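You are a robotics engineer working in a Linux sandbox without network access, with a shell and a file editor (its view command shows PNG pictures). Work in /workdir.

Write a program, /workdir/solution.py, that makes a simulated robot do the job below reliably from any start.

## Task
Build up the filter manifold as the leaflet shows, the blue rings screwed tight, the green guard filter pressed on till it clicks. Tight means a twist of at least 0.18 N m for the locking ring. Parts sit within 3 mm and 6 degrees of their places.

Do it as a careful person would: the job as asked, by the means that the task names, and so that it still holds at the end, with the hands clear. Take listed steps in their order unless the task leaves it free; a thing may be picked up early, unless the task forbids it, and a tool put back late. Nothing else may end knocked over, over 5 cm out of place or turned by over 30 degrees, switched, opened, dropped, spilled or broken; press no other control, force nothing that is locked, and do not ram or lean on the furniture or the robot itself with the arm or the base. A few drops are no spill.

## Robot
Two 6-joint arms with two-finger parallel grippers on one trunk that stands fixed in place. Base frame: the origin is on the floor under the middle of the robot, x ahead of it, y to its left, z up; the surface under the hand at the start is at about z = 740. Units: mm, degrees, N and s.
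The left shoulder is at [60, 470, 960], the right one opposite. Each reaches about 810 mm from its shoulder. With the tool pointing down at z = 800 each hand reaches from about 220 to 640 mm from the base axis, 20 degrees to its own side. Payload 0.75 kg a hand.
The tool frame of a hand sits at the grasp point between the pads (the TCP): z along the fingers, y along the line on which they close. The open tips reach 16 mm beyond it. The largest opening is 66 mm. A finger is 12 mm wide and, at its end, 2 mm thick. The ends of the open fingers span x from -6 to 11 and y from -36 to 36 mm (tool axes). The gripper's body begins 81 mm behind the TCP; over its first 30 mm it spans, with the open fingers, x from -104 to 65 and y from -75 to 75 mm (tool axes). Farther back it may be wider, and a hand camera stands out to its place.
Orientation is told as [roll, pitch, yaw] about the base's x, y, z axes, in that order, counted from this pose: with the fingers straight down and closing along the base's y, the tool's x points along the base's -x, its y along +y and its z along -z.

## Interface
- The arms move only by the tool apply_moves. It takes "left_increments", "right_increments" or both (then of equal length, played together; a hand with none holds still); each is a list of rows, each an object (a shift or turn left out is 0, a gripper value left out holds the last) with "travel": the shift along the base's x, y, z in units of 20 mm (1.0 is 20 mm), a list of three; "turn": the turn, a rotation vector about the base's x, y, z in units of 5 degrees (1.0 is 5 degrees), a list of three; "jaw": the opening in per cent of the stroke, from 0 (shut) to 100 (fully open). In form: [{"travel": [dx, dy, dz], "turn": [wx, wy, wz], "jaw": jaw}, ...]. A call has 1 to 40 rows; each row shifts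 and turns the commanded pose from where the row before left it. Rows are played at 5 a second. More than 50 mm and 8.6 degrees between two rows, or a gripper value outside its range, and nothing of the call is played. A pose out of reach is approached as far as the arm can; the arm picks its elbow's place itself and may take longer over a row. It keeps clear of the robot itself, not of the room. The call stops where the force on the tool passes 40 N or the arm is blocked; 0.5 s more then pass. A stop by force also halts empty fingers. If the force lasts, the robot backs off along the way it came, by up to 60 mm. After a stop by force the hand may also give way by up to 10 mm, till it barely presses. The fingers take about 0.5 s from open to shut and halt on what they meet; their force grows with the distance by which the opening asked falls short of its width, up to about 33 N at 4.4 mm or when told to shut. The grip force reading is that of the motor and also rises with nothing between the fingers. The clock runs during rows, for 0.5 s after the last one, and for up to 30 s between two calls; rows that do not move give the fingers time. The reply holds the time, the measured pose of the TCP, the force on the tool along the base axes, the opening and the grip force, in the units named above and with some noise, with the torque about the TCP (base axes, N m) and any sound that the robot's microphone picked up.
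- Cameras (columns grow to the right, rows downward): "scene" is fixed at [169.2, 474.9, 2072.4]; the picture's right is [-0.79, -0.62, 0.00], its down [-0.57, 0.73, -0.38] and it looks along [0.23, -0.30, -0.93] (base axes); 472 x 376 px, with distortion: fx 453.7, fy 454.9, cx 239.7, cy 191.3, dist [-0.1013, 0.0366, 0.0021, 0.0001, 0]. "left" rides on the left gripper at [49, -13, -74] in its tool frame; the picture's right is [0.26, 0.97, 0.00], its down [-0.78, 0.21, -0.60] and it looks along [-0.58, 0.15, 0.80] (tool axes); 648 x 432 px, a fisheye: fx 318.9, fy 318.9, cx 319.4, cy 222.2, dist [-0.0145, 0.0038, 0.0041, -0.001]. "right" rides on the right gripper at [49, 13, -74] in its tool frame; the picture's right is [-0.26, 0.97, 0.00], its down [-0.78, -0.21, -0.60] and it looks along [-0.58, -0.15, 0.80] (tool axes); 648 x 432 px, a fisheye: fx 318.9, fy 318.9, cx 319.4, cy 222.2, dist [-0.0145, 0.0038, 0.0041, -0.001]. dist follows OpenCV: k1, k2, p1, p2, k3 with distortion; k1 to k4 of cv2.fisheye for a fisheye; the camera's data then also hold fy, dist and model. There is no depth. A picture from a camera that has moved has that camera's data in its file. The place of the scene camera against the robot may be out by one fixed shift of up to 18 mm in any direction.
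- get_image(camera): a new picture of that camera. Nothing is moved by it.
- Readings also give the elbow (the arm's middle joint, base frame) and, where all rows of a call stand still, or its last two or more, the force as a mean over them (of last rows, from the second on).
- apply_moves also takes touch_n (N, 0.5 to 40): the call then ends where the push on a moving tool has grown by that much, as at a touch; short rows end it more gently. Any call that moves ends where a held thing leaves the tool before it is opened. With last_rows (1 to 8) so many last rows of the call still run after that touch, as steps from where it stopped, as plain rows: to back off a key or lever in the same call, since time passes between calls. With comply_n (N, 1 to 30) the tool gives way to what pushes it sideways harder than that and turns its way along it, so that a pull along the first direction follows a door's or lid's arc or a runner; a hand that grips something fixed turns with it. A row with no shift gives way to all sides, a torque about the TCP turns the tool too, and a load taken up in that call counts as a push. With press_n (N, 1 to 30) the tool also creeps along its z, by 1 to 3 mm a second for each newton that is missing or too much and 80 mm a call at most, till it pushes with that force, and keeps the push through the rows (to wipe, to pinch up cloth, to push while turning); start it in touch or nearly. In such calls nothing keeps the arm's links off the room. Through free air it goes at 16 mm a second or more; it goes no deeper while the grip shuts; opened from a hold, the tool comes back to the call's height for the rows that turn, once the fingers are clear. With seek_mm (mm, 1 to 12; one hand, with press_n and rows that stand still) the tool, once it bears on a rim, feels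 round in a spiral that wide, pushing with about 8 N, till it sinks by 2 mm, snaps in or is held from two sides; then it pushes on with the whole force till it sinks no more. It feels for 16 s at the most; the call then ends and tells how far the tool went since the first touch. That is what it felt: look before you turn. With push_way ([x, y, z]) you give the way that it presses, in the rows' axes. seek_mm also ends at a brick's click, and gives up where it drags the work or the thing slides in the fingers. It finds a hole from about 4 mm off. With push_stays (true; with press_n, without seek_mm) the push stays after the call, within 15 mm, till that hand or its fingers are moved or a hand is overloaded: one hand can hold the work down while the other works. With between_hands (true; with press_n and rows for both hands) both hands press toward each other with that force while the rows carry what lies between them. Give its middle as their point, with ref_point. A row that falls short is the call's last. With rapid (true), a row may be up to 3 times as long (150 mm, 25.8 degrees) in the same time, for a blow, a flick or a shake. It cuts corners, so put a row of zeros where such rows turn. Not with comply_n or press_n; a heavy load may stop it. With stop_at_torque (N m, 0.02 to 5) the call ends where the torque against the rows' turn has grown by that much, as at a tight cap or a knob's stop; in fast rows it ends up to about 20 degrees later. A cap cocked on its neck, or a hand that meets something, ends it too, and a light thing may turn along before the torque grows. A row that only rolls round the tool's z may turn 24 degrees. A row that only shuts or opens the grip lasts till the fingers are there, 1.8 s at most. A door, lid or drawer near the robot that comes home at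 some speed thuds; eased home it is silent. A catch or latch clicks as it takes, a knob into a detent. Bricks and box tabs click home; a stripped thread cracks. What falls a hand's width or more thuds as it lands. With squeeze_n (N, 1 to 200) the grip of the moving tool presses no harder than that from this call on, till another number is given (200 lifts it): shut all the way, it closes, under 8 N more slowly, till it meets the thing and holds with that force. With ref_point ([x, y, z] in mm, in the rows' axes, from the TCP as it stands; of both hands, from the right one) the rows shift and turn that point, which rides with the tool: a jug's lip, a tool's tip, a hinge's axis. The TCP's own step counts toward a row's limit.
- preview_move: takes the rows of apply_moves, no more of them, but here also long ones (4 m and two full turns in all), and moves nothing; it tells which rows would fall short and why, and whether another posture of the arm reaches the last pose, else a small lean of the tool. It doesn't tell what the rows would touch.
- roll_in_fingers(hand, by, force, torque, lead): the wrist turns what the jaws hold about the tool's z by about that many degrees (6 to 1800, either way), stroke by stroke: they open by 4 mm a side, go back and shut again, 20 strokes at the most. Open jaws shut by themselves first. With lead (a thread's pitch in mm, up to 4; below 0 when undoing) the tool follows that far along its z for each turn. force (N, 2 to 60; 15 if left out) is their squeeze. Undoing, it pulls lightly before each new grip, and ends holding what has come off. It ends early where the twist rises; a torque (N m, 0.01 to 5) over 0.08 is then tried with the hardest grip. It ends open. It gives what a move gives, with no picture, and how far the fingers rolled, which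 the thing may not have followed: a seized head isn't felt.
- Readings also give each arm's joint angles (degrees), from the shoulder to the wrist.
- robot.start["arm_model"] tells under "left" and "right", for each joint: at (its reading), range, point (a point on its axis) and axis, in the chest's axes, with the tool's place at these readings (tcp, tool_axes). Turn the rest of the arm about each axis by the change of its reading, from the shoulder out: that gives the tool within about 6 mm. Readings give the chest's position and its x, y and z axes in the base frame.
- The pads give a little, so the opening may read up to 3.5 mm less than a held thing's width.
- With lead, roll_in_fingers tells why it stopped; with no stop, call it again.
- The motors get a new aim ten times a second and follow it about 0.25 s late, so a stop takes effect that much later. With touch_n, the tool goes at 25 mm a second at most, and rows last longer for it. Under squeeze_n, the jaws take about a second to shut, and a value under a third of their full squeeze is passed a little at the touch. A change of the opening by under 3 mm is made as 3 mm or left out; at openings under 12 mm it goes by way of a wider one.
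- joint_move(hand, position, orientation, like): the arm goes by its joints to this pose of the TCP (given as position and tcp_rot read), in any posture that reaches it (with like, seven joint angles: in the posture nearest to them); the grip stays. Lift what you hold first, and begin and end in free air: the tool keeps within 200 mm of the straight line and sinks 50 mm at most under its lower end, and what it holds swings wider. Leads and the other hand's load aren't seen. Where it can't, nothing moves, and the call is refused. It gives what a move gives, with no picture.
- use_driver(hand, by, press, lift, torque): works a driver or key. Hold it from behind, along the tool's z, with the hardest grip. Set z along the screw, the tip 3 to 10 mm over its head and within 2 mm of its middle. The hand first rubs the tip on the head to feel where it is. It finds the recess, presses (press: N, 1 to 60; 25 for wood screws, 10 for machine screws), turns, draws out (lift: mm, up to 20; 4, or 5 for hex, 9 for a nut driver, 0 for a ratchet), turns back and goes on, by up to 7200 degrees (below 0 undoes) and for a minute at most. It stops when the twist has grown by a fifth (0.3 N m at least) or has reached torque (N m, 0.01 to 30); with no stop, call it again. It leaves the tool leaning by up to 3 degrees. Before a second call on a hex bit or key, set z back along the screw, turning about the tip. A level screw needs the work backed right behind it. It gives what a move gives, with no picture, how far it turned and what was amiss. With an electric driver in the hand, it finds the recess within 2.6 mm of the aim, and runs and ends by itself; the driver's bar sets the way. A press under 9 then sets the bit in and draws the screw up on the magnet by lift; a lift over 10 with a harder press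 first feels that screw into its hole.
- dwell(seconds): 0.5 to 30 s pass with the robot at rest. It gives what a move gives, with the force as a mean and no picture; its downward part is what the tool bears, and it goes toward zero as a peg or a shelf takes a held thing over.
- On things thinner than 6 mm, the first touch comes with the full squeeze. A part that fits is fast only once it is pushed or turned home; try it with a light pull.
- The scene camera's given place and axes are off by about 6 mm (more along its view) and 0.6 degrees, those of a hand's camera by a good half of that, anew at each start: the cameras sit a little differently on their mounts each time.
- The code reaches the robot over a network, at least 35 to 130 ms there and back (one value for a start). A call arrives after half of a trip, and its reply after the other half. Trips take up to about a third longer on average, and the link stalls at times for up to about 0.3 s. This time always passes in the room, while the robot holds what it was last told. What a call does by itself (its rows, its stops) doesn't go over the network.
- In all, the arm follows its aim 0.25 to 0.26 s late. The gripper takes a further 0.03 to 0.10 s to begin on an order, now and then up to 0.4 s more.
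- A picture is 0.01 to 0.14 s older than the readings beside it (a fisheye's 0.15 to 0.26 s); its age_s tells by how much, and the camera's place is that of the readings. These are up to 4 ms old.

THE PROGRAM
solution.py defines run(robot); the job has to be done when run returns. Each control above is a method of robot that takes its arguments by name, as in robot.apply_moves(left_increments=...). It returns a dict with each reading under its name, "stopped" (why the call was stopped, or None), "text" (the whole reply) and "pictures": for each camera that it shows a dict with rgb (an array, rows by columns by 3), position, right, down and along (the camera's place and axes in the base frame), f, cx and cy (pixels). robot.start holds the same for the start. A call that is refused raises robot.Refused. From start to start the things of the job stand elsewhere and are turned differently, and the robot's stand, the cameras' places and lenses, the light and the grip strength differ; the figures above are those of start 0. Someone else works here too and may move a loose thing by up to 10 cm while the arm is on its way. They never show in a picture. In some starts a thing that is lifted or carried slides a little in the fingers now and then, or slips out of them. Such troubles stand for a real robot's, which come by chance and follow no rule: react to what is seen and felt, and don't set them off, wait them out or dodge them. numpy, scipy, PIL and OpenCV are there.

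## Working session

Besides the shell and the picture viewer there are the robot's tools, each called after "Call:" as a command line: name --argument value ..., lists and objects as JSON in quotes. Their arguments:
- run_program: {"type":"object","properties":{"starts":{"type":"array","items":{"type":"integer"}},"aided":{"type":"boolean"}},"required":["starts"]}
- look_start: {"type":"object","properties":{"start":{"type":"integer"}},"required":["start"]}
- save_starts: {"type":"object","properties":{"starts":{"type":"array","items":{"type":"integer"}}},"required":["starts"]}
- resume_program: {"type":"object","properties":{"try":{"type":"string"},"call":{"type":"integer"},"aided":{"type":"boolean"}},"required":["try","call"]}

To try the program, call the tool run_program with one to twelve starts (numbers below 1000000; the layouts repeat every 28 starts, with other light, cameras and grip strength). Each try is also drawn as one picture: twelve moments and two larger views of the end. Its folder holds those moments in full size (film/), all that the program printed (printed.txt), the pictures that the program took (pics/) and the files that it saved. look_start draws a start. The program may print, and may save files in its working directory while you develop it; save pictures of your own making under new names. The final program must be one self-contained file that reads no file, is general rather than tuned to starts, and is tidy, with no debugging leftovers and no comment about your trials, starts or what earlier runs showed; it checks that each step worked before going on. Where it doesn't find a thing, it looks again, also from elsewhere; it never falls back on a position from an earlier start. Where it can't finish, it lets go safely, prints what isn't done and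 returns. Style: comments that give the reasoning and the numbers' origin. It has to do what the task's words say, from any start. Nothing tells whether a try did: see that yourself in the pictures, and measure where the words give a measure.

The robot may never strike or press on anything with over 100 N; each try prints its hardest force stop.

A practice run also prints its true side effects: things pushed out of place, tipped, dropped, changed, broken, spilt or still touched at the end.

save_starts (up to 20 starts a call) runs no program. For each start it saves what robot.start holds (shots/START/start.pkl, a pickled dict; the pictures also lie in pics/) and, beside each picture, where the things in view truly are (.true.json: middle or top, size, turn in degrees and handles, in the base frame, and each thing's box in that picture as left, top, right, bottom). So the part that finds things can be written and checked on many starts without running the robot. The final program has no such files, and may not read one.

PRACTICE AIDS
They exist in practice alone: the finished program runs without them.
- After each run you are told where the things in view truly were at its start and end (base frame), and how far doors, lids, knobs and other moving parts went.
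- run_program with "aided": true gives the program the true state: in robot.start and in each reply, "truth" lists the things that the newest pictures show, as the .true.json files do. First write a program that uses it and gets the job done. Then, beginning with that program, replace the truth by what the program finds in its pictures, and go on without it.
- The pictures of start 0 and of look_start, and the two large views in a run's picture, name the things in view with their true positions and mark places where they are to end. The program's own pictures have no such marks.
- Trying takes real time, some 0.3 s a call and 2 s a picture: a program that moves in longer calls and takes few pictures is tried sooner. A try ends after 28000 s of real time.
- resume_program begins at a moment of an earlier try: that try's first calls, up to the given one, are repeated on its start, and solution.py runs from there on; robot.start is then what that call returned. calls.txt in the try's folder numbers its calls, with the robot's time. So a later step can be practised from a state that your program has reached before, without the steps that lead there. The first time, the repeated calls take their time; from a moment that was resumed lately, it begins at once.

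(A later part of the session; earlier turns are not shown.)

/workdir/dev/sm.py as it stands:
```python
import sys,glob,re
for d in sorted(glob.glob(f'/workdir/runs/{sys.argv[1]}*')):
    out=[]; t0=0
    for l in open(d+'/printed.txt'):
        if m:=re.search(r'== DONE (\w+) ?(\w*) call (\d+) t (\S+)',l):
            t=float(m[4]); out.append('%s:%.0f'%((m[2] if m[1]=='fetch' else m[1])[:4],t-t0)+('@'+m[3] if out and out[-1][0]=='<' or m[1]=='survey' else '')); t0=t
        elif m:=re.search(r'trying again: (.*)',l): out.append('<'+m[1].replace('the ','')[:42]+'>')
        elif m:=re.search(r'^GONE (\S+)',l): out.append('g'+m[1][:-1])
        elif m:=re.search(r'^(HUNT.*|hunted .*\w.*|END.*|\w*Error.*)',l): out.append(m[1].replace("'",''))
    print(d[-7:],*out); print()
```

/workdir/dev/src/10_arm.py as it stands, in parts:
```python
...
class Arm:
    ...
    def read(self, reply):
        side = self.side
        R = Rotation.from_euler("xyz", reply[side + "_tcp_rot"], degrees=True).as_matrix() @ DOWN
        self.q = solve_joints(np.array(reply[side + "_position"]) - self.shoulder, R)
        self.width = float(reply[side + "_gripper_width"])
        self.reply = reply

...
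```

Call:
run_program --starts '[56,60,63,65,66,70]'

```text
start 56: the program ran to its end; ended at 1646 s after 1059 calls; force stops 0; side effects: none; picture: runs/044_start56/film.png
truly, at the start (base frame, mm): rubber bung middle [670.0, 311.0, 754.0], turned 127.0 degrees; filter head middle [770.0, 306.0, 773.0], turned -19.0 degrees; frit disc middle [364.0, 165.0, 757.0], turned -90.0 degrees; filter funnel middle [615.0, -9.0, 771.0], turned 128.0 degrees; funnel lid middle [534.0, -273.0, 752.0], turned -50.0 degrees; rubber bung middle [523.0, 434.0, 754.0], turned -124.0 degrees; filter head middle [528.0, 48.0, 773.0], turned 162.0 degrees; frit disc middle [364.0, 95.0, 757.0], turned -90.0 degrees; filter funnel middle [502.0, -143.0, 771.0], turned 122.0 degrees; funnel lid middle [375.0, -168.0, 752.0], turned -68.0 degrees; rubber bung middle [346.0, 271.0, 754.0], turned -153.0 degrees; filter head middle [596.0, 177.0, 779.0], turned -140.0 degrees; frit disc middle [364.0, 25.0, 757.0], turned -90.0 degrees; filter funnel middle [361.0, -78.0, 771.0], turned 122.0 degrees; funnel lid middle [391.0, -267.0, 752.0], turned -102.0 degrees; locking ring middle [430.0, 322.0, 748.0], turned 24.0 degrees
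truly, at the end (base frame, mm): rubber bung middle [488.0, -5.0, 800.0], turned 60.0 degrees; filter head middle [488.0, -5.0, 817.0], turned -64.0 degrees; filter funnel middle [488.0, 96.0, 881.0], turned 69.0 degrees; funnel lid middle [488.0, -7.0, 916.0], turned -72.0 degrees; rubber bung middle [488.0, 196.0, 800.0], turned -150.0 degrees; filter head middle [489.0, 195.0, 817.0], turned 131.0 degrees; filter funnel middle [488.0, -6.0, 881.0], turned 59.0 degrees; funnel lid middle [487.0, 96.0, 916.0], turned -20.0 degrees; rubber bung middle [489.0, 95.0, 800.0], turned -162.0 degrees; filter head middle [488.0, 95.0, 817.0], turned -171.0 degrees; filter funnel middle [489.0, 195.0, 881.0], turned 103.0 degrees; funnel lid middle [489.0, 195.0, 916.0], turned -43.0 degrees; locking ring middle [489.0, 195.0, 850.0], turned -34.0 degrees; locking ring middle [488.0, -5.0, 850.0], turned 3.0 degrees; locking ring middle [488.0, 95.0, 850.0], turned -164.0 degrees; guard filter middle [489.0, -65.0, 811.0], turned 122.0 degrees
67 212 2
 sight bung [-0.1 -0.8  0.7] deg 0.0 0.55 23
PLACED unit [-1.4  1.3  2.4] deg 0.1 0.66 239 2
 sight unit [-0.1  0.1  0.4] deg 0.2 0.67 240
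PLACED lid [ 1.  -0.1 -0.5] deg 0.1 0.59 273 2
== DONE check_stack call 1053 t 1628.6 cpu 113
 sight nipple [-0.2 -0.3  1.6] deg 0.0 0.48 22
PLACED guard [-0.1 -0.4  0.4] deg 0.9 0.73 279 2
== DONE check_stack call 1058 t 1641.2 cpu 113
                                                                                                                                                                                                                                                                                                                                                                                                                                                                                                                                                                                                                                                                                                                                                                                                                                                                                                                                                                                                                                                                                                                                                                                                                                                                                                                                                                                                                                                                                                                                                                                                                                                                                                                                                                                                                                                                                                                                                                                                                                                                                                                                                                                    
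END [] 1646.4

start 60: the program ran to its end; ended at 1523 s after 1004 calls; force stops 0; side effects: none; picture: runs/044_start60/film.png
truly, at the start (base frame, mm): rubber bung middle [329.0, 211.0, 754.0], turned -42.0 degrees; filter head middle [655.0, 222.0, 773.0], turned 86.0 degrees; frit disc middle [314.0, 115.0, 757.0], turned -90.0 degrees; filter funnel middle [296.0, -211.0, 771.0], turned 160.0 degrees; funnel lid middle [474.0, -3.0, 752.0], turned 147.0 degrees; rubber bung middle [492.0, 120.0, 754.0], turned -130.0 degrees; filter head middle [564.0, -52.0, 773.0], turned 143.0 degrees; frit disc middle [315.0, 50.0, 757.0], turned -88.0 degrees; filter funnel middle [506.0, -227.0, 771.0], turned 164.0 degrees; funnel lid middle [302.0, -450.0, 752.0], turned 63.0 degrees; rubber bung middle [382.0, 71.0, 754.0], turned 170.0 degrees; filter head middle [593.0, 389.0, 773.0], turned -87.0 degrees; frit disc middle [314.0, -25.0, 757.0], turned -90.0 degrees; filter funnel middle [648.0, -200.0, 771.0], turned 9.0 degrees; funnel lid middle [494.0, -353.0, 752.0], turned 144.0 degrees; locking ring middle [512.0, 526.0, 748.0], turned -77.0 degrees
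truly, at the end (base frame, mm): rubber bung middle [438.0, 146.0, 800.0], turned -30.0 degrees; filter head middle [438.0, 45.0, 817.0], turned 43.0 degrees; filter funnel middle [439.0, 145.0, 881.0], turned -149.0 degrees; funnel lid middle [439.0, 145.0, 916.0], turned 118.0 degrees; rubber bung middle [438.0, 46.0, 800.0], turned -180.0 degrees; filter head middle [438.0, -56.0, 817.0], turned 95.0 degrees; filter funnel middle [438.0, -56.0, 881.0], turned 117.0 degrees; funnel lid middle [438.0, 45.0, 916.0], turned -131.0 degrees; rubber bung middle [439.0, -55.0, 800.0], turned -167.0 degrees; filter head middle [438.0, 145.0, 817.0], turned -146.0 degrees; filter funnel middle [438.0, 45.0, 881.0], turned 12.0 degrees; funnel lid middle [438.0, -56.0, 916.0], turned 173.0 degrees; locking ring middle [438.0, 145.0, 850.0], turned -129.0 degrees; locking ring middle [438.0, -56.0, 850.0], turned 32.0 degrees; locking ring middle [438.0, 45.0, 850.0], turned 74.0 degrees; guard filter middle [439.0, -115.0, 811.0], turned -44.0 degrees
.7] deg 0.0 0.60 24
PLACED unit [ 0.4 -0.4 -2.1] deg 0.4 0.77 151 2
 sight unit [ 0.4 -0.5 -2.6] deg 0.5 0.73 288
PLACED lid [0.5 0.6 0.7] deg 0.9 0.70 199 2
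== DONE check_stack call 998 t 1505.0 cpu 94
 route [ 0.  0.  0.  0.  0. 40.] cost 40
 sight nipple [-0.  -0.5  0.1] deg 0.0 0.43 9
PLACED guard [-0.1 -0.2 -0.3] deg 0.4 0.61 262 2
== DONE check_stack call 1003 t 1517.8 cpu 95
                                                                                                                                                                                                                                                                                                                                                                                                                                                                                                                                                                                                                                                                                                                                                                                                                                                                                                                                                                                                                                                                                                                                                                                                                                                                                                                                                                                                                                                                                                                                                                                                                                                                                                                                                                                                                                                                                                                                                                                                                                                                                                                                                                                    
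END [] 1523.2

start 63: the program ran to its end; ended at 529 s after 305 calls; force stops 0; side effects: none; picture: runs/044_start63/film.png
truly, at the start (base frame, mm): rubber bung middle [390.0, 257.0, 754.0], turned -138.0 degrees; filter head middle [528.0, 309.0, 765.0], turned 124.0 degrees; frit disc middle [364.0, 165.0, 757.0], turned -90.0 degrees; filter funnel middle [447.0, 75.0, 771.0], turned -68.0 degrees; funnel lid middle [457.0, -319.0, 752.0], turned -32.0 degrees; rubber bung middle [656.0, 388.0, 754.0], turned 60.0 degrees; filter head middle [673.0, 41.0, 773.0], turned 79.0 degrees; frit disc middle [364.0, 95.0, 757.0], turned -90.0 degrees; filter funnel middle [385.0, -103.0, 771.0], turned 62.0 degrees; funnel lid middle [531.0, 124.0, 752.0], turned 33.0 degrees; rubber bung middle [395.0, 386.0, 754.0], turned 30.0 degrees; filter head middle [433.0, 305.0, 765.0], turned 174.0 degrees; frit disc middle [364.0, 25.0, 757.0], turned -90.0 degrees; filter funnel middle [564.0, -99.0, 771.0], turned -27.0 degrees; funnel lid middle [707.0, -187.0, 752.0], turned 140.0 degrees; locking ring middle [599.0, 508.0, 748.0], turned 27.0 degrees
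truly, at the end (base frame, mm): rubber bung middle [489.0, -5.0, 800.0], turned 160.0 degrees; filter head middle [489.0, 96.0, 817.0], turned 135.0 degrees; frit disc middle [364.0, 165.0, 757.0], turned -90.0 degrees; filter funnel middle [447.0, 75.0, 771.0], turned -68.0 degrees; funnel lid middle [457.0, -319.0, 752.0], turned -32.0 degrees; rubber bung middle [489.0, 96.0, 800.0], turned 57.0 degrees; filter head middle [673.0, 41.0, 773.0], turned 79.0 degrees; frit disc middle [364.0, 95.0, 757.0], turned -90.0 degrees; filter funnel middle [385.0, -103.0, 771.0], turned 62.0 degrees; funnel lid middle [351.0, 320.0, 752.0], turned 13.0 degrees; rubber bung middle [489.0, 195.0, 800.0], turned 20.0 degrees; filter head middle [489.0, -5.0, 817.0], turned -92.0 degrees; frit disc middle [364.0, 25.0, 757.0], turned -90.0 degrees; filter funnel middle [564.0, -99.0, 771.0], turned -27.0 degrees; funnel lid middle [707.0, -187.0, 752.0], turned 140.0 degrees; locking ring middle [599.0, 508.0, 748.0], turned 27.0 degrees
n: no hand can take a head to its place
trying again: no hand can take a head to its place
trying again: no hand can take a head to its place
trying again: no hand can take a head to its place
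trying again: no hand can take a head to its place
                                                                                                                                                                                                                                                                                                                                                                                                                                                                                                                                                                                                                                                                                                                                                                                                                                                                                                                                                                                                                                                                                                                                                                                                                                                                                                                                                                                                                                                                                                                                                                                                                                                                                                                                                                                                                                                                                                                                                                                                                                                                                                                                                                                    
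END ['1 head(s) not fitted', '3 frit(s) not fitted', '3 funnel(s) not fitted', '3 ring(s) not fitted', '3 lid(s) not fitted', '3 ring(s) not tight'] 528.8

start 65: the program ran to its end; ended at 1681 s after 1087 calls; force stops 0; side effects: none; picture: runs/044_start65/film.png
truly, at the start (base frame, mm): rubber bung middle [305.0, 348.0, 754.0], turned -176.0 degrees; filter head middle [584.0, -31.0, 773.0], turned 169.0 degrees; frit disc middle [314.0, 115.0, 757.0], turned -90.0 degrees; filter funnel middle [492.0, 51.0, 771.0], turned -22.0 degrees; funnel lid middle [349.0, -152.0, 752.0], turned -75.0 degrees; rubber bung middle [413.0, 263.0, 754.0], turned -174.0 degrees; filter head middle [611.0, 96.0, 773.0], turned -114.0 degrees; frit disc middle [315.0, 38.0, 757.0], turned -91.0 degrees; filter funnel middle [625.0, -130.0, 771.0], turned -123.0 degrees; funnel lid middle [366.0, -265.0, 752.0], turned -108.0 degrees; rubber bung middle [648.0, 227.0, 754.0], turned 28.0 degrees; filter head middle [557.0, -172.0, 773.0], turned 7.0 degrees; frit disc middle [314.0, -25.0, 757.0], turned -90.0 degrees; filter funnel middle [404.0, -6.0, 771.0], turned -136.0 degrees; funnel lid middle [341.0, -401.0, 752.0], turned -137.0 degrees; locking ring middle [703.0, 324.0, 748.0], turned -27.0 degrees
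truly, at the end (base frame, mm): rubber bung middle [439.0, 45.0, 800.0], turned -168.0 degrees; filter head middle [438.0, 45.0, 817.0], turned 150.0 degrees; filter funnel middle [439.0, -56.0, 881.0], turned -101.0 degrees; funnel lid middle [439.0, -56.0, 916.0], turned -59.0 degrees; rubber bung middle [438.0, 145.0, 800.0], turned 156.0 degrees; filter head middle [438.0, -55.0, 817.0], turned 175.0 degrees; filter funnel middle [439.0, 45.0, 881.0], turned -135.0 degrees; funnel lid middle [439.0, 45.0, 916.0], turned 12.0 degrees; rubber bung middle [438.0, -56.0, 800.0], turned -28.0 degrees; filter head middle [438.0, 146.0, 817.0], turned 8.0 degrees; filter funnel middle [439.0, 146.0, 881.0], turned 133.0 degrees; funnel lid middle [439.0, 146.0, 916.0], turned -56.0 degrees; locking ring middle [438.0, 45.0, 850.0], turned -46.0 degrees; locking ring middle [438.0, -55.0, 850.0], turned -57.0 degrees; locking ring middle [438.0, 146.0, 850.0], turned 84.0 degrees; guard filter middle [439.0, -115.0, 811.0], turned -107.0 degrees
deg 0.0 0.64 25
PLACED unit [-0.  -0.2 -2.2] deg 0.6 0.74 208 2
 sight unit [-0.3 -0.3 -0.5] deg 0.8 0.75 238
PLACED lid [ 0.7 -0.3  0. ] deg 1.6 0.73 275 2
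== DONE check_stack call 1081 t 1663.3 cpu 132
 route [ 0.  0.  0.  0.  0. 40.] cost 40
 sight nipple [0.1 0.5 0.2] deg 0.0 0.49 11
PLACED guard [-1.2 -0.6  0.6] deg 0.4 0.61 252 2
== DONE check_stack call 1086 t 1675.9 cpu 132
                                                                                                                                                                                                                                                                                                                                                                                                                                                                                                                                                                                                                                                                                                                                                                                                                                                                                                                                                                                                                                                                                                                                                                                                                                                                                                                                                                                                                                                                                                                                                                                                                                                                                                                                                                                                                                                                                                                                                                                                                                                                                                                                                                                    
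END [] 1681.1

start 66: the program ran to its end; ended at 692 s after 457 calls; force stops 0; side effects: none; picture: runs/044_start66/film.png
truly, at the start (base frame, mm): rubber bung middle [350.0, 365.0, 754.0], turned 115.0 degrees; filter head middle [493.0, 121.0, 773.0], turned 169.0 degrees; frit disc middle [314.0, 115.0, 757.0], turned -90.0 degrees; filter funnel middle [466.0, -260.0, 771.0], turned -143.0 degrees; funnel lid middle [560.0, -186.0, 752.0], turned -167.0 degrees; rubber bung middle [520.0, 447.0, 754.0], turned 152.0 degrees; filter head middle [379.0, 43.0, 773.0], turned 88.0 degrees; frit disc middle [314.0, 45.0, 757.0], turned -90.0 degrees; filter funnel middle [592.0, -98.0, 771.0], turned -145.0 degrees; funnel lid middle [363.0, -281.0, 752.0], turned -5.0 degrees; rubber bung middle [497.0, 266.0, 754.0], turned 62.0 degrees; filter head middle [443.0, -179.0, 773.0], turned -169.0 degrees; frit disc middle [314.0, -25.0, 757.0], turned -90.0 degrees; filter funnel middle [553.0, -377.0, 771.0], turned -41.0 degrees; funnel lid middle [367.0, -436.0, 752.0], turned 136.0 degrees; locking ring middle [324.0, 485.0, 748.0], turned 52.0 degrees
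truly, at the end (base frame, mm): rubber bung middle [440.0, -55.0, 800.0], turned 179.0 degrees; filter head middle [439.0, 146.0, 817.0], turned 164.0 degrees; frit disc middle [439.0, 146.0, 850.0], turned -72.0 degrees; filter funnel middle [466.0, -260.0, 771.0], turned -143.0 degrees; funnel lid middle [560.0, -186.0, 752.0], turned -167.0 degrees; rubber bung middle [439.0, 146.0, 800.0], turned 112.0 degrees; filter head middle [439.0, 45.0, 817.0], turned 86.0 degrees; frit disc middle [439.0, 43.0, 851.0], turned -71.0 degrees; filter funnel middle [592.0, -98.0, 771.0], turned -145.0 degrees; funnel lid middle [363.0, -281.0, 752.0], turned -5.0 degrees; rubber bung middle [439.0, 45.0, 800.0], turned 43.0 degrees; filter head middle [440.0, -55.0, 817.0], turned -131.0 degrees; frit disc middle [440.0, -55.0, 850.0], turned -104.0 degrees; filter funnel middle [553.0, -377.0, 771.0], turned -41.0 degrees; funnel lid middle [367.0, -436.0, 752.0], turned 136.0 degrees; locking ring middle [324.0, 485.0, 748.0], turned 52.0 degrees
1.   45.3 740.1]
hover [ 0.9 -0.1  0.3] deg 0.3 0.77
trying again: the frit has moved up to something
PLAN frit left [441.5  43.2 851.6] slant 15 cost 5.2 level 0 [441.   45.3 740.1]
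hover [-0.4  0.1 -0.3] deg 0.2 0.78
trying again: the frit has moved up to something
                                                                                                                                                                                                                                                                                                                                                                                                                                                                                                                                                                                                                                                                                                                                                                                                                                                                                                                                                                                                                                                                                                                                                                                                                                                                                                                                                                                                                                                                                                                                                                                                                                                                                                                                                                                                                                                                                                                                                                                                                                                                                                                                                                                    
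END ['1 frit(s) not fitted', '3 funnel(s) not fitted', '3 ring(s) not fitted', '3 lid(s) not fitted', '3 ring(s) not tight'] 692.4

start 70: the program ran to its end; ended at 1682 s after 1066 calls; force stops 0; side effects: none; picture: runs/044_start70/film.png
truly, at the start (base frame, mm): rubber bung middle [448.0, 493.0, 754.0], turned -34.0 degrees; filter head middle [295.0, 330.0, 773.0], turned -10.0 degrees; frit disc middle [314.0, 115.0, 757.0], turned -90.0 degrees; filter funnel middle [515.0, 96.0, 771.0], turned -120.0 degrees; funnel lid middle [347.0, -244.0, 752.0], turned -161.0 degrees; rubber bung middle [386.0, 135.0, 754.0], turned 146.0 degrees; filter head middle [486.0, 413.0, 773.0], turned -13.0 degrees; frit disc middle [314.0, 45.0, 757.0], turned -90.0 degrees; filter funnel middle [402.0, 4.0, 771.0], turned -23.0 degrees; funnel lid middle [446.0, -284.0, 752.0], turned -109.0 degrees; rubber bung middle [358.0, 235.0, 754.0], turned -105.0 degrees; filter head middle [509.0, -7.0, 773.0], turned -47.0 degrees; frit disc middle [314.0, -25.0, 757.0], turned -90.0 degrees; filter funnel middle [384.0, -154.0, 771.0], turned 175.0 degrees; funnel lid middle [377.0, -379.0, 752.0], turned 102.0 degrees; locking ring middle [672.0, 408.0, 748.0], turned -179.0 degrees
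truly, at the end (base frame, mm): rubber bung middle [439.0, 46.0, 800.0], turned -94.0 degrees; filter head middle [439.0, 46.0, 817.0], turned -50.0 degrees; filter funnel middle [439.0, 146.0, 881.0], turned 148.0 degrees; funnel lid middle [439.0, 46.0, 916.0], turned -45.0 degrees; rubber bung middle [439.0, -56.0, 800.0], turned 53.0 degrees; filter head middle [438.0, 146.0, 817.0], turned -90.0 degrees; filter funnel middle [439.0, 46.0, 881.0], turned 0.0 degrees; funnel lid middle [439.0, -57.0, 916.0], turned -53.0 degrees; rubber bung middle [439.0, 146.0, 800.0], turned -119.0 degrees; filter head middle [439.0, -56.0, 817.0], turned -87.0 degrees; filter funnel middle [439.0, -56.0, 881.0], turned 89.0 degrees; funnel lid middle [439.0, 145.0, 916.0], turned 26.0 degrees; locking ring middle [439.0, 46.0, 850.0], turned 146.0 degrees; locking ring middle [438.0, 146.0, 850.0], turned 63.0 degrees; locking ring middle [439.0, -56.0, 850.0], turned -180.0 degrees; guard filter middle [439.0, -115.0, 811.0], turned -152.0 degrees
.7] deg 0.0 0.51 27
PLACED unit [ 0.1  0.3 -0.2] deg 0.4 0.73 200 2
 sight unit [ 0.   1.1 -0.7] deg 0.4 0.74 292
PLACED lid [ 1.2 -0.2  0.2] deg 0.4 0.75 292 2
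== DONE check_stack call 1060 t 1663.3 cpu 120
 route [-0.  0.  0. -0. -0. 40.] cost 40
 sight nipple [0.6 0.3 0.1] deg 0.0 0.13 8
PLACED guard [0.1 0.1 0.3] deg 0.6 0.74 250 2
== DONE check_stack call 1065 t 1676.2 cpu 120
                                                                                                                                                                                                                                                                                                                                                                                                                                                                                                                                                                                                                                                                                                                                                                                                                                                                                                                                                                                                                                                                                                                                                                                                                                                                                                                                                                                                                                                                                                                                                                                                                                                                                                                                                                                                                                                                                                                                                                                                                                                                                                                                                                                    
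END [] 1681.8
```

```bash
cd /workdir/dev; python3 sm.py 044 | cut -c1-900; grep -B12 -m1 "frit does not sit" ../runs/044_start66/printed.txt | cut -c1-300;  grep -A5 -m1 "frit does not sit" ../runs/044_start66/printed.txt | cut -c1-300; ls ../runs/044_start63/ck* | tail -3
```

```text
start56 surv:103@51 make:49 guar:43 bung:52 bung:48 bung:49 head:34 head:31 head:46 head:40 frit:32 frit:40 frit:44 funn:41 funn:34 funn:45 ring:42 g4.0 run_:110 tigh:70 ring:39 g3.8 run_:148 tigh:74 ring:43 g4.8 run_:138 tigh:71 lid:34 lid:41 lid:31 lid:38 chec:6 chec:7 chec:6 chec:13 END [] 1646.4

start60 surv:98@51 make:44 guar:41 bung:47 bung:44 bung:52 head:37 head:31 head:45 frit:45 frit:38 frit:36 funn:36 funn:29 funn:41 ring:46 g3.6 run_:100 tigh:70 ring:40 g7.7 run_:141 tigh:63 ring:54 g4.4 run_:118 tigh:69 lid:38 lid:38 lid:40 chec:5 chec:6 chec:12 chec:13 END [] 1523.2

start63 surv:105@51 make:56 guar:41 bung:54 bung:50 bung:59 head:48 head:40 head:39 <no hand can take a head to its place> <no hand can take a head to its place> <no hand can take a head to its place> <no hand can take a head to its place> <no hand can take a head to its place> <no hand can take a head to its place> <no hand can take a head to its place> <no hand can take a head to its place> <no hand can take a head to its place> <no hand can take a head to its place> <no hand can take a head to its place> <no hand can take a head to its place> <no hand can take a head to its place> <no hand can take a head to its place> END [1 head(s) not fitted, 3 frit(s) not fitted, 3 funnel(s) not fitted, 3 ring(s) not fitted, 3 lid(s) not fitted, 3 ring(s) not tight] 528.8

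start65 surv:98@51 <funnel is not where it was> HUNT [funnel] hunt:45 make:30 guar:41 bung:55 bung:44 bung:58 head:48 head:39 head:57 head:33 frit:38 frit:31 <fingers did not get frit right> chec:38@438 HUNT [frit] hunt:9 frit:46 funn:35 funn:44 funn:39 ring:34 g3.9 run_:103 tigh:70 ring:38 g3.9 run_:140 tigh:68 ring:40 g4.2 run_:117 tigh:72 lid:27 lid:38 lid:28 lid:40 chec:6 chec:7 chec:6 chec:13 END [] 1681.1

start66 surv:99@51 guar:47 guar:42 bung:45 bung:48 bung:46 head:31 <head slipped out of fingers> chec:26@260 chec:9 HUNT [head] hunt:19 head:45 head:56 head:34 frit:35 frit:34 <frit does not sit right> <frit has moved up to something> <frit has moved up to something> <frit has moved up to something> <frit has moved up to something> <frit has moved up to something> <frit has moved up to something> <frit has moved up to something> <frit has moved up to something> <frit has moved up to something> <frit has moved up to something> <frit has moved up to something> <frit has moved up to something> <frit has moved up to something> END [1 frit(s) not fitted, 3 funnel(s) not fitted, 3 ring(s) not fitted, 3 lid(s) not fitted, 3 ring(s) not tight] 692.4

start70 surv:100@51 <funnel is not where it was> HUNT [funnel] hunt:30 make:42 make:39 guar:40 bung:49 bung:54 bung:54 head:32 head:33 head:43 frit:34 frit:34 frit:42 funn:38 funn:33 <funnel does not sit right> <funnel does not sit right> take:122@556 ring:35 g3.7 run_:97 tigh:72 ring:49 g4.0 run_:135 tigh:68 <ring did not go home> <ring did not go home> carr:81@887 g3.7 run_:110 tigh:70 lid:29 lid:32 lid:37 chec:7 chec:7 chec:13 chec:13 END [] 1681.8

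(-4.6 1.4 11.8|-0)(-0.8 0.3 3.2|0)(-0.4 0.5 0.2|0)shut [-0.1 -0.2  0.6] 34.30
inspect [-1.1  0.4  1.4] deg 2.4 0.67 w 34.30
 route [-6. 11. 48.  0.  0.  0.] cost 54
inspect [-0.3  0.4 -0.8] deg 4.5 0.78 w 34.30
 sight head [-1.6 -0.1  0. ] deg 0.8 0.71 156
(0.2 -1.1 10.9|-9)(-0.9 -0.0 4.0|-6)(-0.7 -0.2 2.1|-5)(0.2 0.5 2.3|-1)(-0.0 -0.0 0.8|-4) >(-0.0 -0.1 6.8|-4)(0.8 -1.3 5.2|0)(1.3 -1.6 5.1|2) sight head [ 0.2  1.3 -0.6] deg 1.2 0.79 119
PLACED frit [-0.9 -1.7  2.2] deg 6.2 0.77 76 1
 sight head [-0.1  0.2  1.2] deg 1.4 0.60 286
PLACED frit [-1.  -1.2  2. ] deg 6.9 0.00 172 2
 route [ 0. -0.  0.  0. -0. 40.] cost 40
 sight head [ 0.1 -0.5  0. ] deg 0.7 0.63 446
PLACED frit [-0.7 -1.5  1.6] deg 6.0 0.66 254 3
trying again: the frit does not sit right
trying again: the frit does not sit right
PLAN frit left [440.7  43.7 851.5] slant 15 cost 5.2 level 0 [441.   45.3 740.1]
hover [ 0.5 -0.5 -0.1] deg 0.1 0.76
trying again: the frit has moved up to something
PLAN frit left [441.3  43.2 851.4] slant 15 cost 5.2 level 0 [441.   45.3 740.1]
hover [-0.1 -0.3 -0.1] deg 0.1 0.78
../runs/044_start63/ck_51.pkl
../runs/044_start63/ck_72.pkl
../runs/044_start63/ck_98.pkl
```

```bash
cd /workdir/dev; python3 - <<'E'
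import re,glob
for d in sorted(glob.glob('/workdir/runs/04[234]_*')):
    L=open(d+'/printed.txt').read().split('\n')
    for i,l in enumerate(L):
        if l.startswith('PLACED frit') and '>' in L[i-1]:
            a=L[i-1].split(' sight')[0]; pre,post=a.split('>'); print(d[-2:],len(pre.split(')'))-1,post[:120],'=>',l[12:].replace('  ',' ')[:28])
E
```

```text
30 6 (0.3 0.5 6.9|-7)(-1.2 0.3 3.1|-7)(-0.2 0.2 1.7|-1)(0.8 0.2 1.7|2) => [-0.2 0.5 -0. ] deg 1.2 0.85
30 7 (0.3 -0.1 7.0|-2)(1.6 0.3 6.2|-1)(1.3 0.2 4.8|-2)(1.2 0.2 4.8|-2) => [-0.9 -0.2 0.3] deg 1.6 0.82
30 4 (0.3 0.2 7.2|-0)(1.0 0.5 6.2|-1)(0.7 -0.0 4.5|1)(1.7 0.4 4.2|1) => [-0.7 0.3 0.3] deg 2.2 0.82 
33 4 (0.4 0.1 7.4|-2)(-0.5 -0.2 4.7|-0)(-0.1 -0.5 2.1|1)(0.5 -0.6 1.9|2) => [0.4 0.2 0.4] deg 2.1 0.78 7
33 3 (-0.3 0.2 7.1|-1)(-0.7 0.3 4.4|-0)(-0.3 0.3 2.9|3)(0.8 -0.5 1.8|0)(1.0 -1.5 1.1|2)(1.0 -1.5 1.1|4) => [ 0.1 0.4 -0.3] deg 4.9 0.84
36 6 (-0.1 -0.5 7.0|-1)(0.7 -0.5 5.3|-1)(0.7 -0.3 4.9|-0)(0.1 -0.7 2.3|0)(0.4 -1.0 2.2|2) => [-0.1 0. -0.3] deg 2.9 0.85 
36 3 (-0.8 0.0 7.3|-1)(-0.1 -0.2 6.0|0)(0.1 -0.3 2.1|0)(0.4 -0.1 0.5|-0) => [-0.2 -0.3 0.2] deg 1.2 0.74
36 14 (0.2 0.8 8.2|-1)(1.6 -2.6 8.5|-0)(1.8 -3.9 7.8|-1) => [-0.8 0.3 0.1] deg 0.6 0.81 
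39 4 (0.3 -0.3 7.0|-0)(-0.7 0.1 4.2|-1)(-0.1 0.4 3.8|2) => [-1.  0.5 0.5] deg 0.8 0.84 
39 5 (0.3 -0.3 7.4|-2)(-0.4 -0.7 3.7|-2)(0.3 -0.8 3.7|3) => [-0.8 0.6 0.4] deg 1.3 0.84 
39 9 (0.1 0.0 7.4|-3)(0.5 0.1 5.5|-2)(1.1 -1.0 3.4|0)(1.2 -0.9 3.4|4) => [-0.4 -0.3 -0.4] deg 1.8 0.8
40 5 (0.1 -0.8 7.1|-4)(-0.7 -0.8 3.4|-3)(-0.2 -0.5 2.7|4) => [-0.1 -0.  0.2] deg 3.7 0.79
40 11 (0.1 -0.1 7.2|-5)(0.2 -0.0 5.3|-3)(1.3 -0.7 4.8|1) => [-0.2 0.4 0.3] deg 1.9 0.80 
40 6 (-0.4 0.1 7.5|-3)(0.6 -0.1 5.3|-3)(1.5 -0.4 4.6|-2)(1.9 -1.1 4.5|-1)(1.8 -1.4 4.2|-0)(1.5 -1.5 4.0|-1)(1.1 -1.7 3.9|-1)( => [ 0.6 -0. -0.7] deg 2.5 0.81
47 4 (0.2 -0.7 6.9|-0)(-0.6 -0.6 3.8|-3)(-0.8 0.5 0.7|1)(0.4 0.7 0.4|2) => [-0.3 -0. -0.6] deg 1.8 0.80
47 8 (0.7 0.1 7.5|-1)(0.9 0.3 5.7|-1)(0.6 0.2 3.6|1)(1.2 0.2 3.6|3) => [-0.5 -1.  0.5] deg 1.4 0.81
47 3 (-0.2 -0.1 7.5|-5)(-0.4 0.2 4.3|-3)(1.4 0.5 3.2|1)(2.0 -0.7 3.2|2) => [-0.4 0.  0. ] deg 2.7 0.80 
57 11 (-0.6 -0.1 6.0|-5)(1.1 0.4 5.3|-2) => [-0.6 -0.  0.1] deg 1.8 0.83
57 5 (0.1 0.5 5.3|0)(0.3 0.6 3.0|-0)(-0.1 0.4 1.9|-0)(0.1 0.4 1.9|3) => [ 0.2 -0.6 0.3] deg 3.4 0.84
57 8 (0.7 -0.0 7.5|-3)(0.6 0.1 5.2|0)(0.7 0.1 5.2|1) => [-1.1 -0.6 0.6] deg 1.8 0.80
59 4 (0.0 -0.1 7.3|-5)(0.6 -0.1 4.6|-4)(0.1 0.5 1.9|-1)(0.2 0.4 2.0|1) => [-0.3 0.3 0.1] deg 4.4 0.83 
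59 4 (0.1 0.4 7.2|-6)(0.5 -0.4 5.9|-2)(0.9 -0.5 5.8|0) => [-0.8 -0.7 0.9] deg 1.1 0.82
59 3 (-0.7 -0.1 6.1|-8)(-0.9 0.0 2.0|-7)(-0.5 0.1 2.1|-5)(-0.2 0.2 0.3|-3) => [ 0.1 -0.4 0.2] deg 3.7 0.78
62 6 (-0.4 -0.0 6.3|-6)(-0.5 -0.1 3.0|-3)(0.2 0.3 3.2|1) => [-0.6 -0.6 1.1] deg 1.1 0.80
62 8 (0.2 0.1 7.5|-4)(0.5 0.3 5.3|-3)(1.5 -0.4 5.1|-1)(1.4 -0.4 5.0|0)(1.2 -0.4 5.0|-0) => [-0.2 0.3 0.2] deg 2.0 0.81 
62 14 (0.3 0.1 7.2|-0)(0.5 -0.1 5.1|-0)(1.8 -1.0 4.1|-1)(1.6 -0.9 4.0|-3)(1.5 -0.9 3.9|-2)(1.4 -1.0 4.0|-2)(0.6 -0.8 4.2|-3)(0 => [ 0.5 0. -0.2] deg 2.3 0.79 
69 3 (-0.1 0.1 6.2|-0)(0.7 0.1 4.2|0)(-0.3 0.0 0.9|-0)(-0.1 0.2 0.7|1) => [-0.4 -0.1 0.7] deg 1.7 0.75
69 5 (0.2 0.6 7.2|0)(1.3 0.8 5.7|2)(1.3 0.9 5.7|1) => [-0.6 -0.2 0.1] deg 1.4 0.81
69 4 (0.0 -0.7 6.9|0)(0.4 -0.5 6.1|-0)(-0.2 -0.2 3.5|1)(0.0 -0.1 3.5|3) => [-0.5 0.4 0.5] deg 1.4 0.82 
72 7 (-0.1 -0.0 7.5|-1)(-1.5 0.1 3.8|-2)(-0.2 0.0 1.6|1)(0.7 -0.7 1.5|1) => [-0.9 1.5 1.2] deg 1.5 0.76 
72 12 (0.8 -0.0 7.1|-1)(0.3 0.1 4.3|-2)(1.0 0.1 4.2|1) => [-0.6 0.2 -0.3] deg 1.7 0.81
72 14 (0.2 -0.4 7.9|-1)(0.9 -0.1 5.8|-1)(1.6 -1.2 4.4|2)(1.9 -1.8 4.4|2) => [-0.6 -0.1 1. ] deg 1.9 0.80
78 4 (0.2 -0.2 6.9|-5)(-0.3 -0.4 4.3|-3)(0.3 -0.4 4.2|3) => [-0.2 0.4 0.8] deg 2.1 0.76 
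78 3 (-0.2 -0.4 6.6|1)(-0.2 -0.5 4.3|1)(0.0 -0.4 2.2|-1)(1.1 -0.8 1.3|-0)(1.4 -0.8 1.1|4) => [-0.2 0.2 0.2] deg 2.9 0.83 
78 5 (-0.3 -0.6 5.0|-4)(0.5 -0.6 4.4|-3)(0.3 -0.8 4.3|-1) => [-0.2 -0.2 0.2] deg 2.1 0.80
56 7 (-0.3 -0.3 6.9|0)(-0.4 -0.3 5.5|-0)(0.6 -0.3 3.5|1)(1.8 -0.4 3.2|2) => [-0.5 -0.2 0.5] deg 2.2 0.81
56 14 (0.2 0.0 7.7|-3)(-1.1 -0.0 4.1|-3)(0.6 -2.2 2.5|2)(1.1 -2.0 2.4|2) => [ 0.1 0.1 -0.5] deg 2.5 0.84
56 4 (0.4 -0.2 7.5|-2)(0.9 1.0 5.6|-1)(0.9 1.0 5.5|2) => [ 0.2 -0.3 0.1] deg 2.4 0.80
60 9 (-0.4 -0.4 5.8|-0)(0.7 -0.5 3.7|-1)(0.4 -0.3 1.9|-0)(0.4 -0.4 1.3|1) => [-0.6 -0.6 0.1] deg 3.6 0.86
60 8 (0.3 -0.6 7.5|-2)(0.0 -0.4 5.2|-2)(0.3 -0.7 3.3|2)(1.2 -0.9 3.3|3) => [-0.9 -0.2 0.8] deg 1.3 0.82
60 9 (0.2 -0.3 6.6|0)(1.1 -0.9 5.2|-0)(1.6 -1.1 5.0|1) => [-0.4 0.6 0.2] deg 1.8 0.82 
65 6 (0.4 0.4 6.9|0)(1.3 0.8 5.5|1)(1.4 0.8 5.6|3) => [-0.4 -0.4 -0.3] deg 2.4 0.8
65 4 (-0.7 0.2 6.7|-3)(-0.2 0.7 4.3|-2)(0.8 0.3 4.6|2)(1.7 -0.9 3.2|1)(1.9 -0.9 3.1|2) => [-0.1 0.2 -0.5] deg 2.8 0.73
65 14 (-0.2 -0.1 8.7|-2)(0.6 0.8 7.1|-1)(0.7 1.1 7.0|1) => [-0.2 -0.5 0.3] deg 0.4 0.79
66 6 (0.4 0.1 6.8|-0)(-0.1 0.2 3.9|0)(0.5 0.7 3.5|3) => [ 0.3 0.3 -0.6] deg 2.4 0.85
66 5 (0.0 0.3 6.5|0)(0.2 0.2 5.6|1) => [-0.5 -0.6 0.4] deg 1.9 0.82
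66 5 (-0.0 -0.1 6.8|-4)(0.8 -1.3 5.2|0)(1.3 -1.6 5.1|2) => [-0.9 -1.7 2.2] deg 6.2 0.77
70 3 (-0.2 -0.3 6.5|0)(-0.3 -0.4 4.4|-1)(-0.1 -0.2 2.0|-1)(0.2 -0.4 1.5|4) => [-0.7 0. -0.1] deg 1.7 0.82 
70 5 (-0.3 0.7 5.8|-1)(1.7 0.7 5.5|4) => [-0.9 -1.1 0.8] deg 1.5 0.82
70 13 (0.4 -0.2 7.4|-3)(0.8 -0.2 5.4|-0)(1.8 -0.5 4.3|1)(1.6 -0.5 4.3|1) => [-0.6 0.6 0.4] deg 2.0 0.82 
```

```bash
cd /workdir/dev; grep -B12 -A14 -m1 "funnel does not sit" ../runs/044_start70/printed.txt | cut -c1-260; echo; grep -B4 -A6 -m1 "ring did not go" ../runs/044_start70/printed.txt | cut -c1-330; echo; grep -B4 -A12 -m1 "did not get the frit" ../runs/044_start65/printed.txt | cut -c1-260
```

```text
inspect [0.7 0.6 1.1] deg 0.3 0.71 w 41.40
 route [-55.  -5.  95.   0.   0.   0.] cost 110
inspect [0.5 0.8 1.5] deg 0.3 0.70 w 41.40
 sight head [ 3.1  1.1 -1.1] deg 0.4 0.36 35
(2.1 1.5 18.4|-0)(-1.6 1.9 3.4|-2)(-0.7 1.2 2.9|0)(0.6 0.5 1.8|-0)(-0.2 0.5 1.9|-1)(-0.1 0.4 1.9|-1)(0.0 0.3 1.9|-1)(0.4 0.3 2.0|-0)(0.4 0.3 1.9|-2)(0.3 0.3 1.8|-2)(0.3 0.3 1.7|-2)(0.3 0.3 1.6|-2)(-0.3 0.5 0.9|-3) >(-0.3 0.5 6.9|-3)(0.7 0.4 6.3|0)(1.6 0.3 6.3|
PLACED funnel [2.  4.6 3.1] deg 7.0 0.55 230 1
 route [ 0.  0.  0. -0. -0. 40.] cost 40
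 sight head [-1.1 -1.2  2.2] deg 0.9 0.73 114
PLACED funnel [2.1 4.6 1.9] deg 5.1 0.54 506 2
 route [-0. -0. 40. -0. -0. 40.] cost 80
 sight head [-0.6  0.1  0.5] deg 0.9 0.72 195
PLACED funnel [1.2 4.1 2. ] deg 1.0 0.48 768 3
trying again: the funnel does not sit right
PLAN funnel left [439.1  42.8 883.6] slant 15 cost 0.7 level 0 [437.6  36.7 739.6]
hover [-0.   0.1  0.4] deg 0.2 0.50
(-2.8 1.4 14.7|-0)(-0.5 0.7 5.9|0)(-1.6 0.0 -1.8|-3)(-0.5 -1.2 0.1|-0)shut [ 0.6 -0.9  1.2] 42.20
inspect [-1.1  0.3  5.2] deg 5.9 0.56 w 42.20
inspect [-0.8  0.2  4.1] deg 0.4 0.54 w 42.20
 sight head [ 1.3  0.3 -0.2] deg 0.9 0.65 85
(0.7 -0.3 15.1|-6)(0.2 -0.4 4.7|-5)(0.2 -0.1 0.8|-6) >(0.2 -0.2 6.8|-6)(-0.6 -0.3 2.9|-5)(0.5 0.3 2.4|-2)(0.9 0.4 2.2|-0)(1.2 0.4 2.1|-1)(0.8 0.2 2.0|-1)(0.8 0.2 2.0|-0)(0.5 0.1 1.7|-0)(0.5 0.2 1.7|0) sight head [-0.3 -0.3 -0.7] deg 0.3 0.48 65
PLACED funnel [-5.3 -0.7  0.9] deg 7.3 0.68 189 1
 route [ 0.  0.  0.  0. -0. 40.] cost 40
 sight head [-0.4 -0.1 -0.8] deg 1.0 0.68 122
PLACED funnel [-4.9  1.5  2.3] deg 5.0 0.57 470 2
 route [ 0.  0.  0. -9. 34. 35.] cost 50
 sight head [0.3 0.4 1. ] deg 0.8 0.74 168
PLACED funnel [-4.4  1.   2.1] deg 1.7 0.51 744 3

 route [ 25.  -3. 200.   0.  -0.  40.] cost 243
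inspect [ 1.9 -0.   0.6] deg 0.2 0.82 w 58.10
 sight funnel [-0.1  0.5 -0.3] deg 0.4 0.77 170
(-0.9 1.4 12.3|-7)(-2.4 1.4 2.0|-5)(-0.8 1.6 2.1|-2)(-0.4 1.6 2.1|-2)(-0.1 -0.1 2.3|-3)(-0.1 -0.1 2.2|-1)(-0.1 -0.1 2.1|-0)(0.1 -0.2 2.1|-2)(-0.0 -0.1 1.9|-2)(-0.3 -0.0 1.6|-1)(-0.3 -0.0 1.4|-2) >(-0.3 -0.0 8.9|-2)(-0.5 0.3 4.7|-1)(0.3 -0.1 4.1|1)inspect [2.  0.3 0.3] deg 0.1 0.82 w 58.10
trying again: the ring did not go home
PLAN ring left [ 6.   0.3 12.4] slant 45 cost 4.9 level 0 [434.6 -62.1 741.7]
inspect [1.8 0.3 0.4] deg 0.0 0.82 w 58.10
 sight funnel [-0.6 -1.5  0.2] deg 0.3 0.75 148
(0.2 0.3 23.2|-0)(-1.7 0.1 5.6|-1)(-0.7 0.1 0.8|-0) >(-0.7 0.1 8.3|-0)(-0.1 0.4 4.4|-0)(0.5 0.5 4.6|2)(1.3 1.3 3.1|3)(1.3 0.9 2.7|3)inspect [1.2 0.3 0.3] deg 6.0 0.78 w 58.10
trying again: the ring did not go home
PLAN ring left [ 5.1  0.3 12.4] slant 38 cost 5.2 level 0 [434.6 -62.1 741.7]

== DONE fetch frit call 421 t 617.8 cpu 92
PLAN frit right [315.4 113.2 757. ] slant 22 cost 6.4 [438.9 -54.5 740.4]
hover [-5.5  4.3 -0.2] deg 0.8 0.38
(-4.9 -0.8 8.8|-0)(-1.1 -0.8 3.6|0)(0.4 -0.8 1.5|-0)(-0.2 -0.8 1.0|0)shut [-0.4  0.3  1.8] 0.00
trying again: the fingers did not get the frit right
 route [ 0.  0.  0.  0.  0. 40.] cost 40
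 sight cup [-0.9 -0.5  0.3] deg 0.0 0.56 73
PLACED bung [ 0.5 -0.  -1.9] deg 4.0 0.65 48 2
 sight bung [ 0.6 -0.   0.9] deg 0.0 0.32 42
PLACED head [ 1.1 -0.1 -3.8] deg 0.8 0.66 261 2
 sight head [0.3 0.6 0.5] deg 0.7 0.66 300
PLACED frit [-0.4 -0.3  0.3] deg 0.8 0.83 133 2
== DONE check_stack call 438 t 655.9 cpu 94
HUNT [frit]
hunted []
== DONE hunt call 444 t 665.2 cpu 98
PLAN frit right [316.8  34.5 752. ] slant 15 cost 6.8 [438.9 -54.5 740.4]
```

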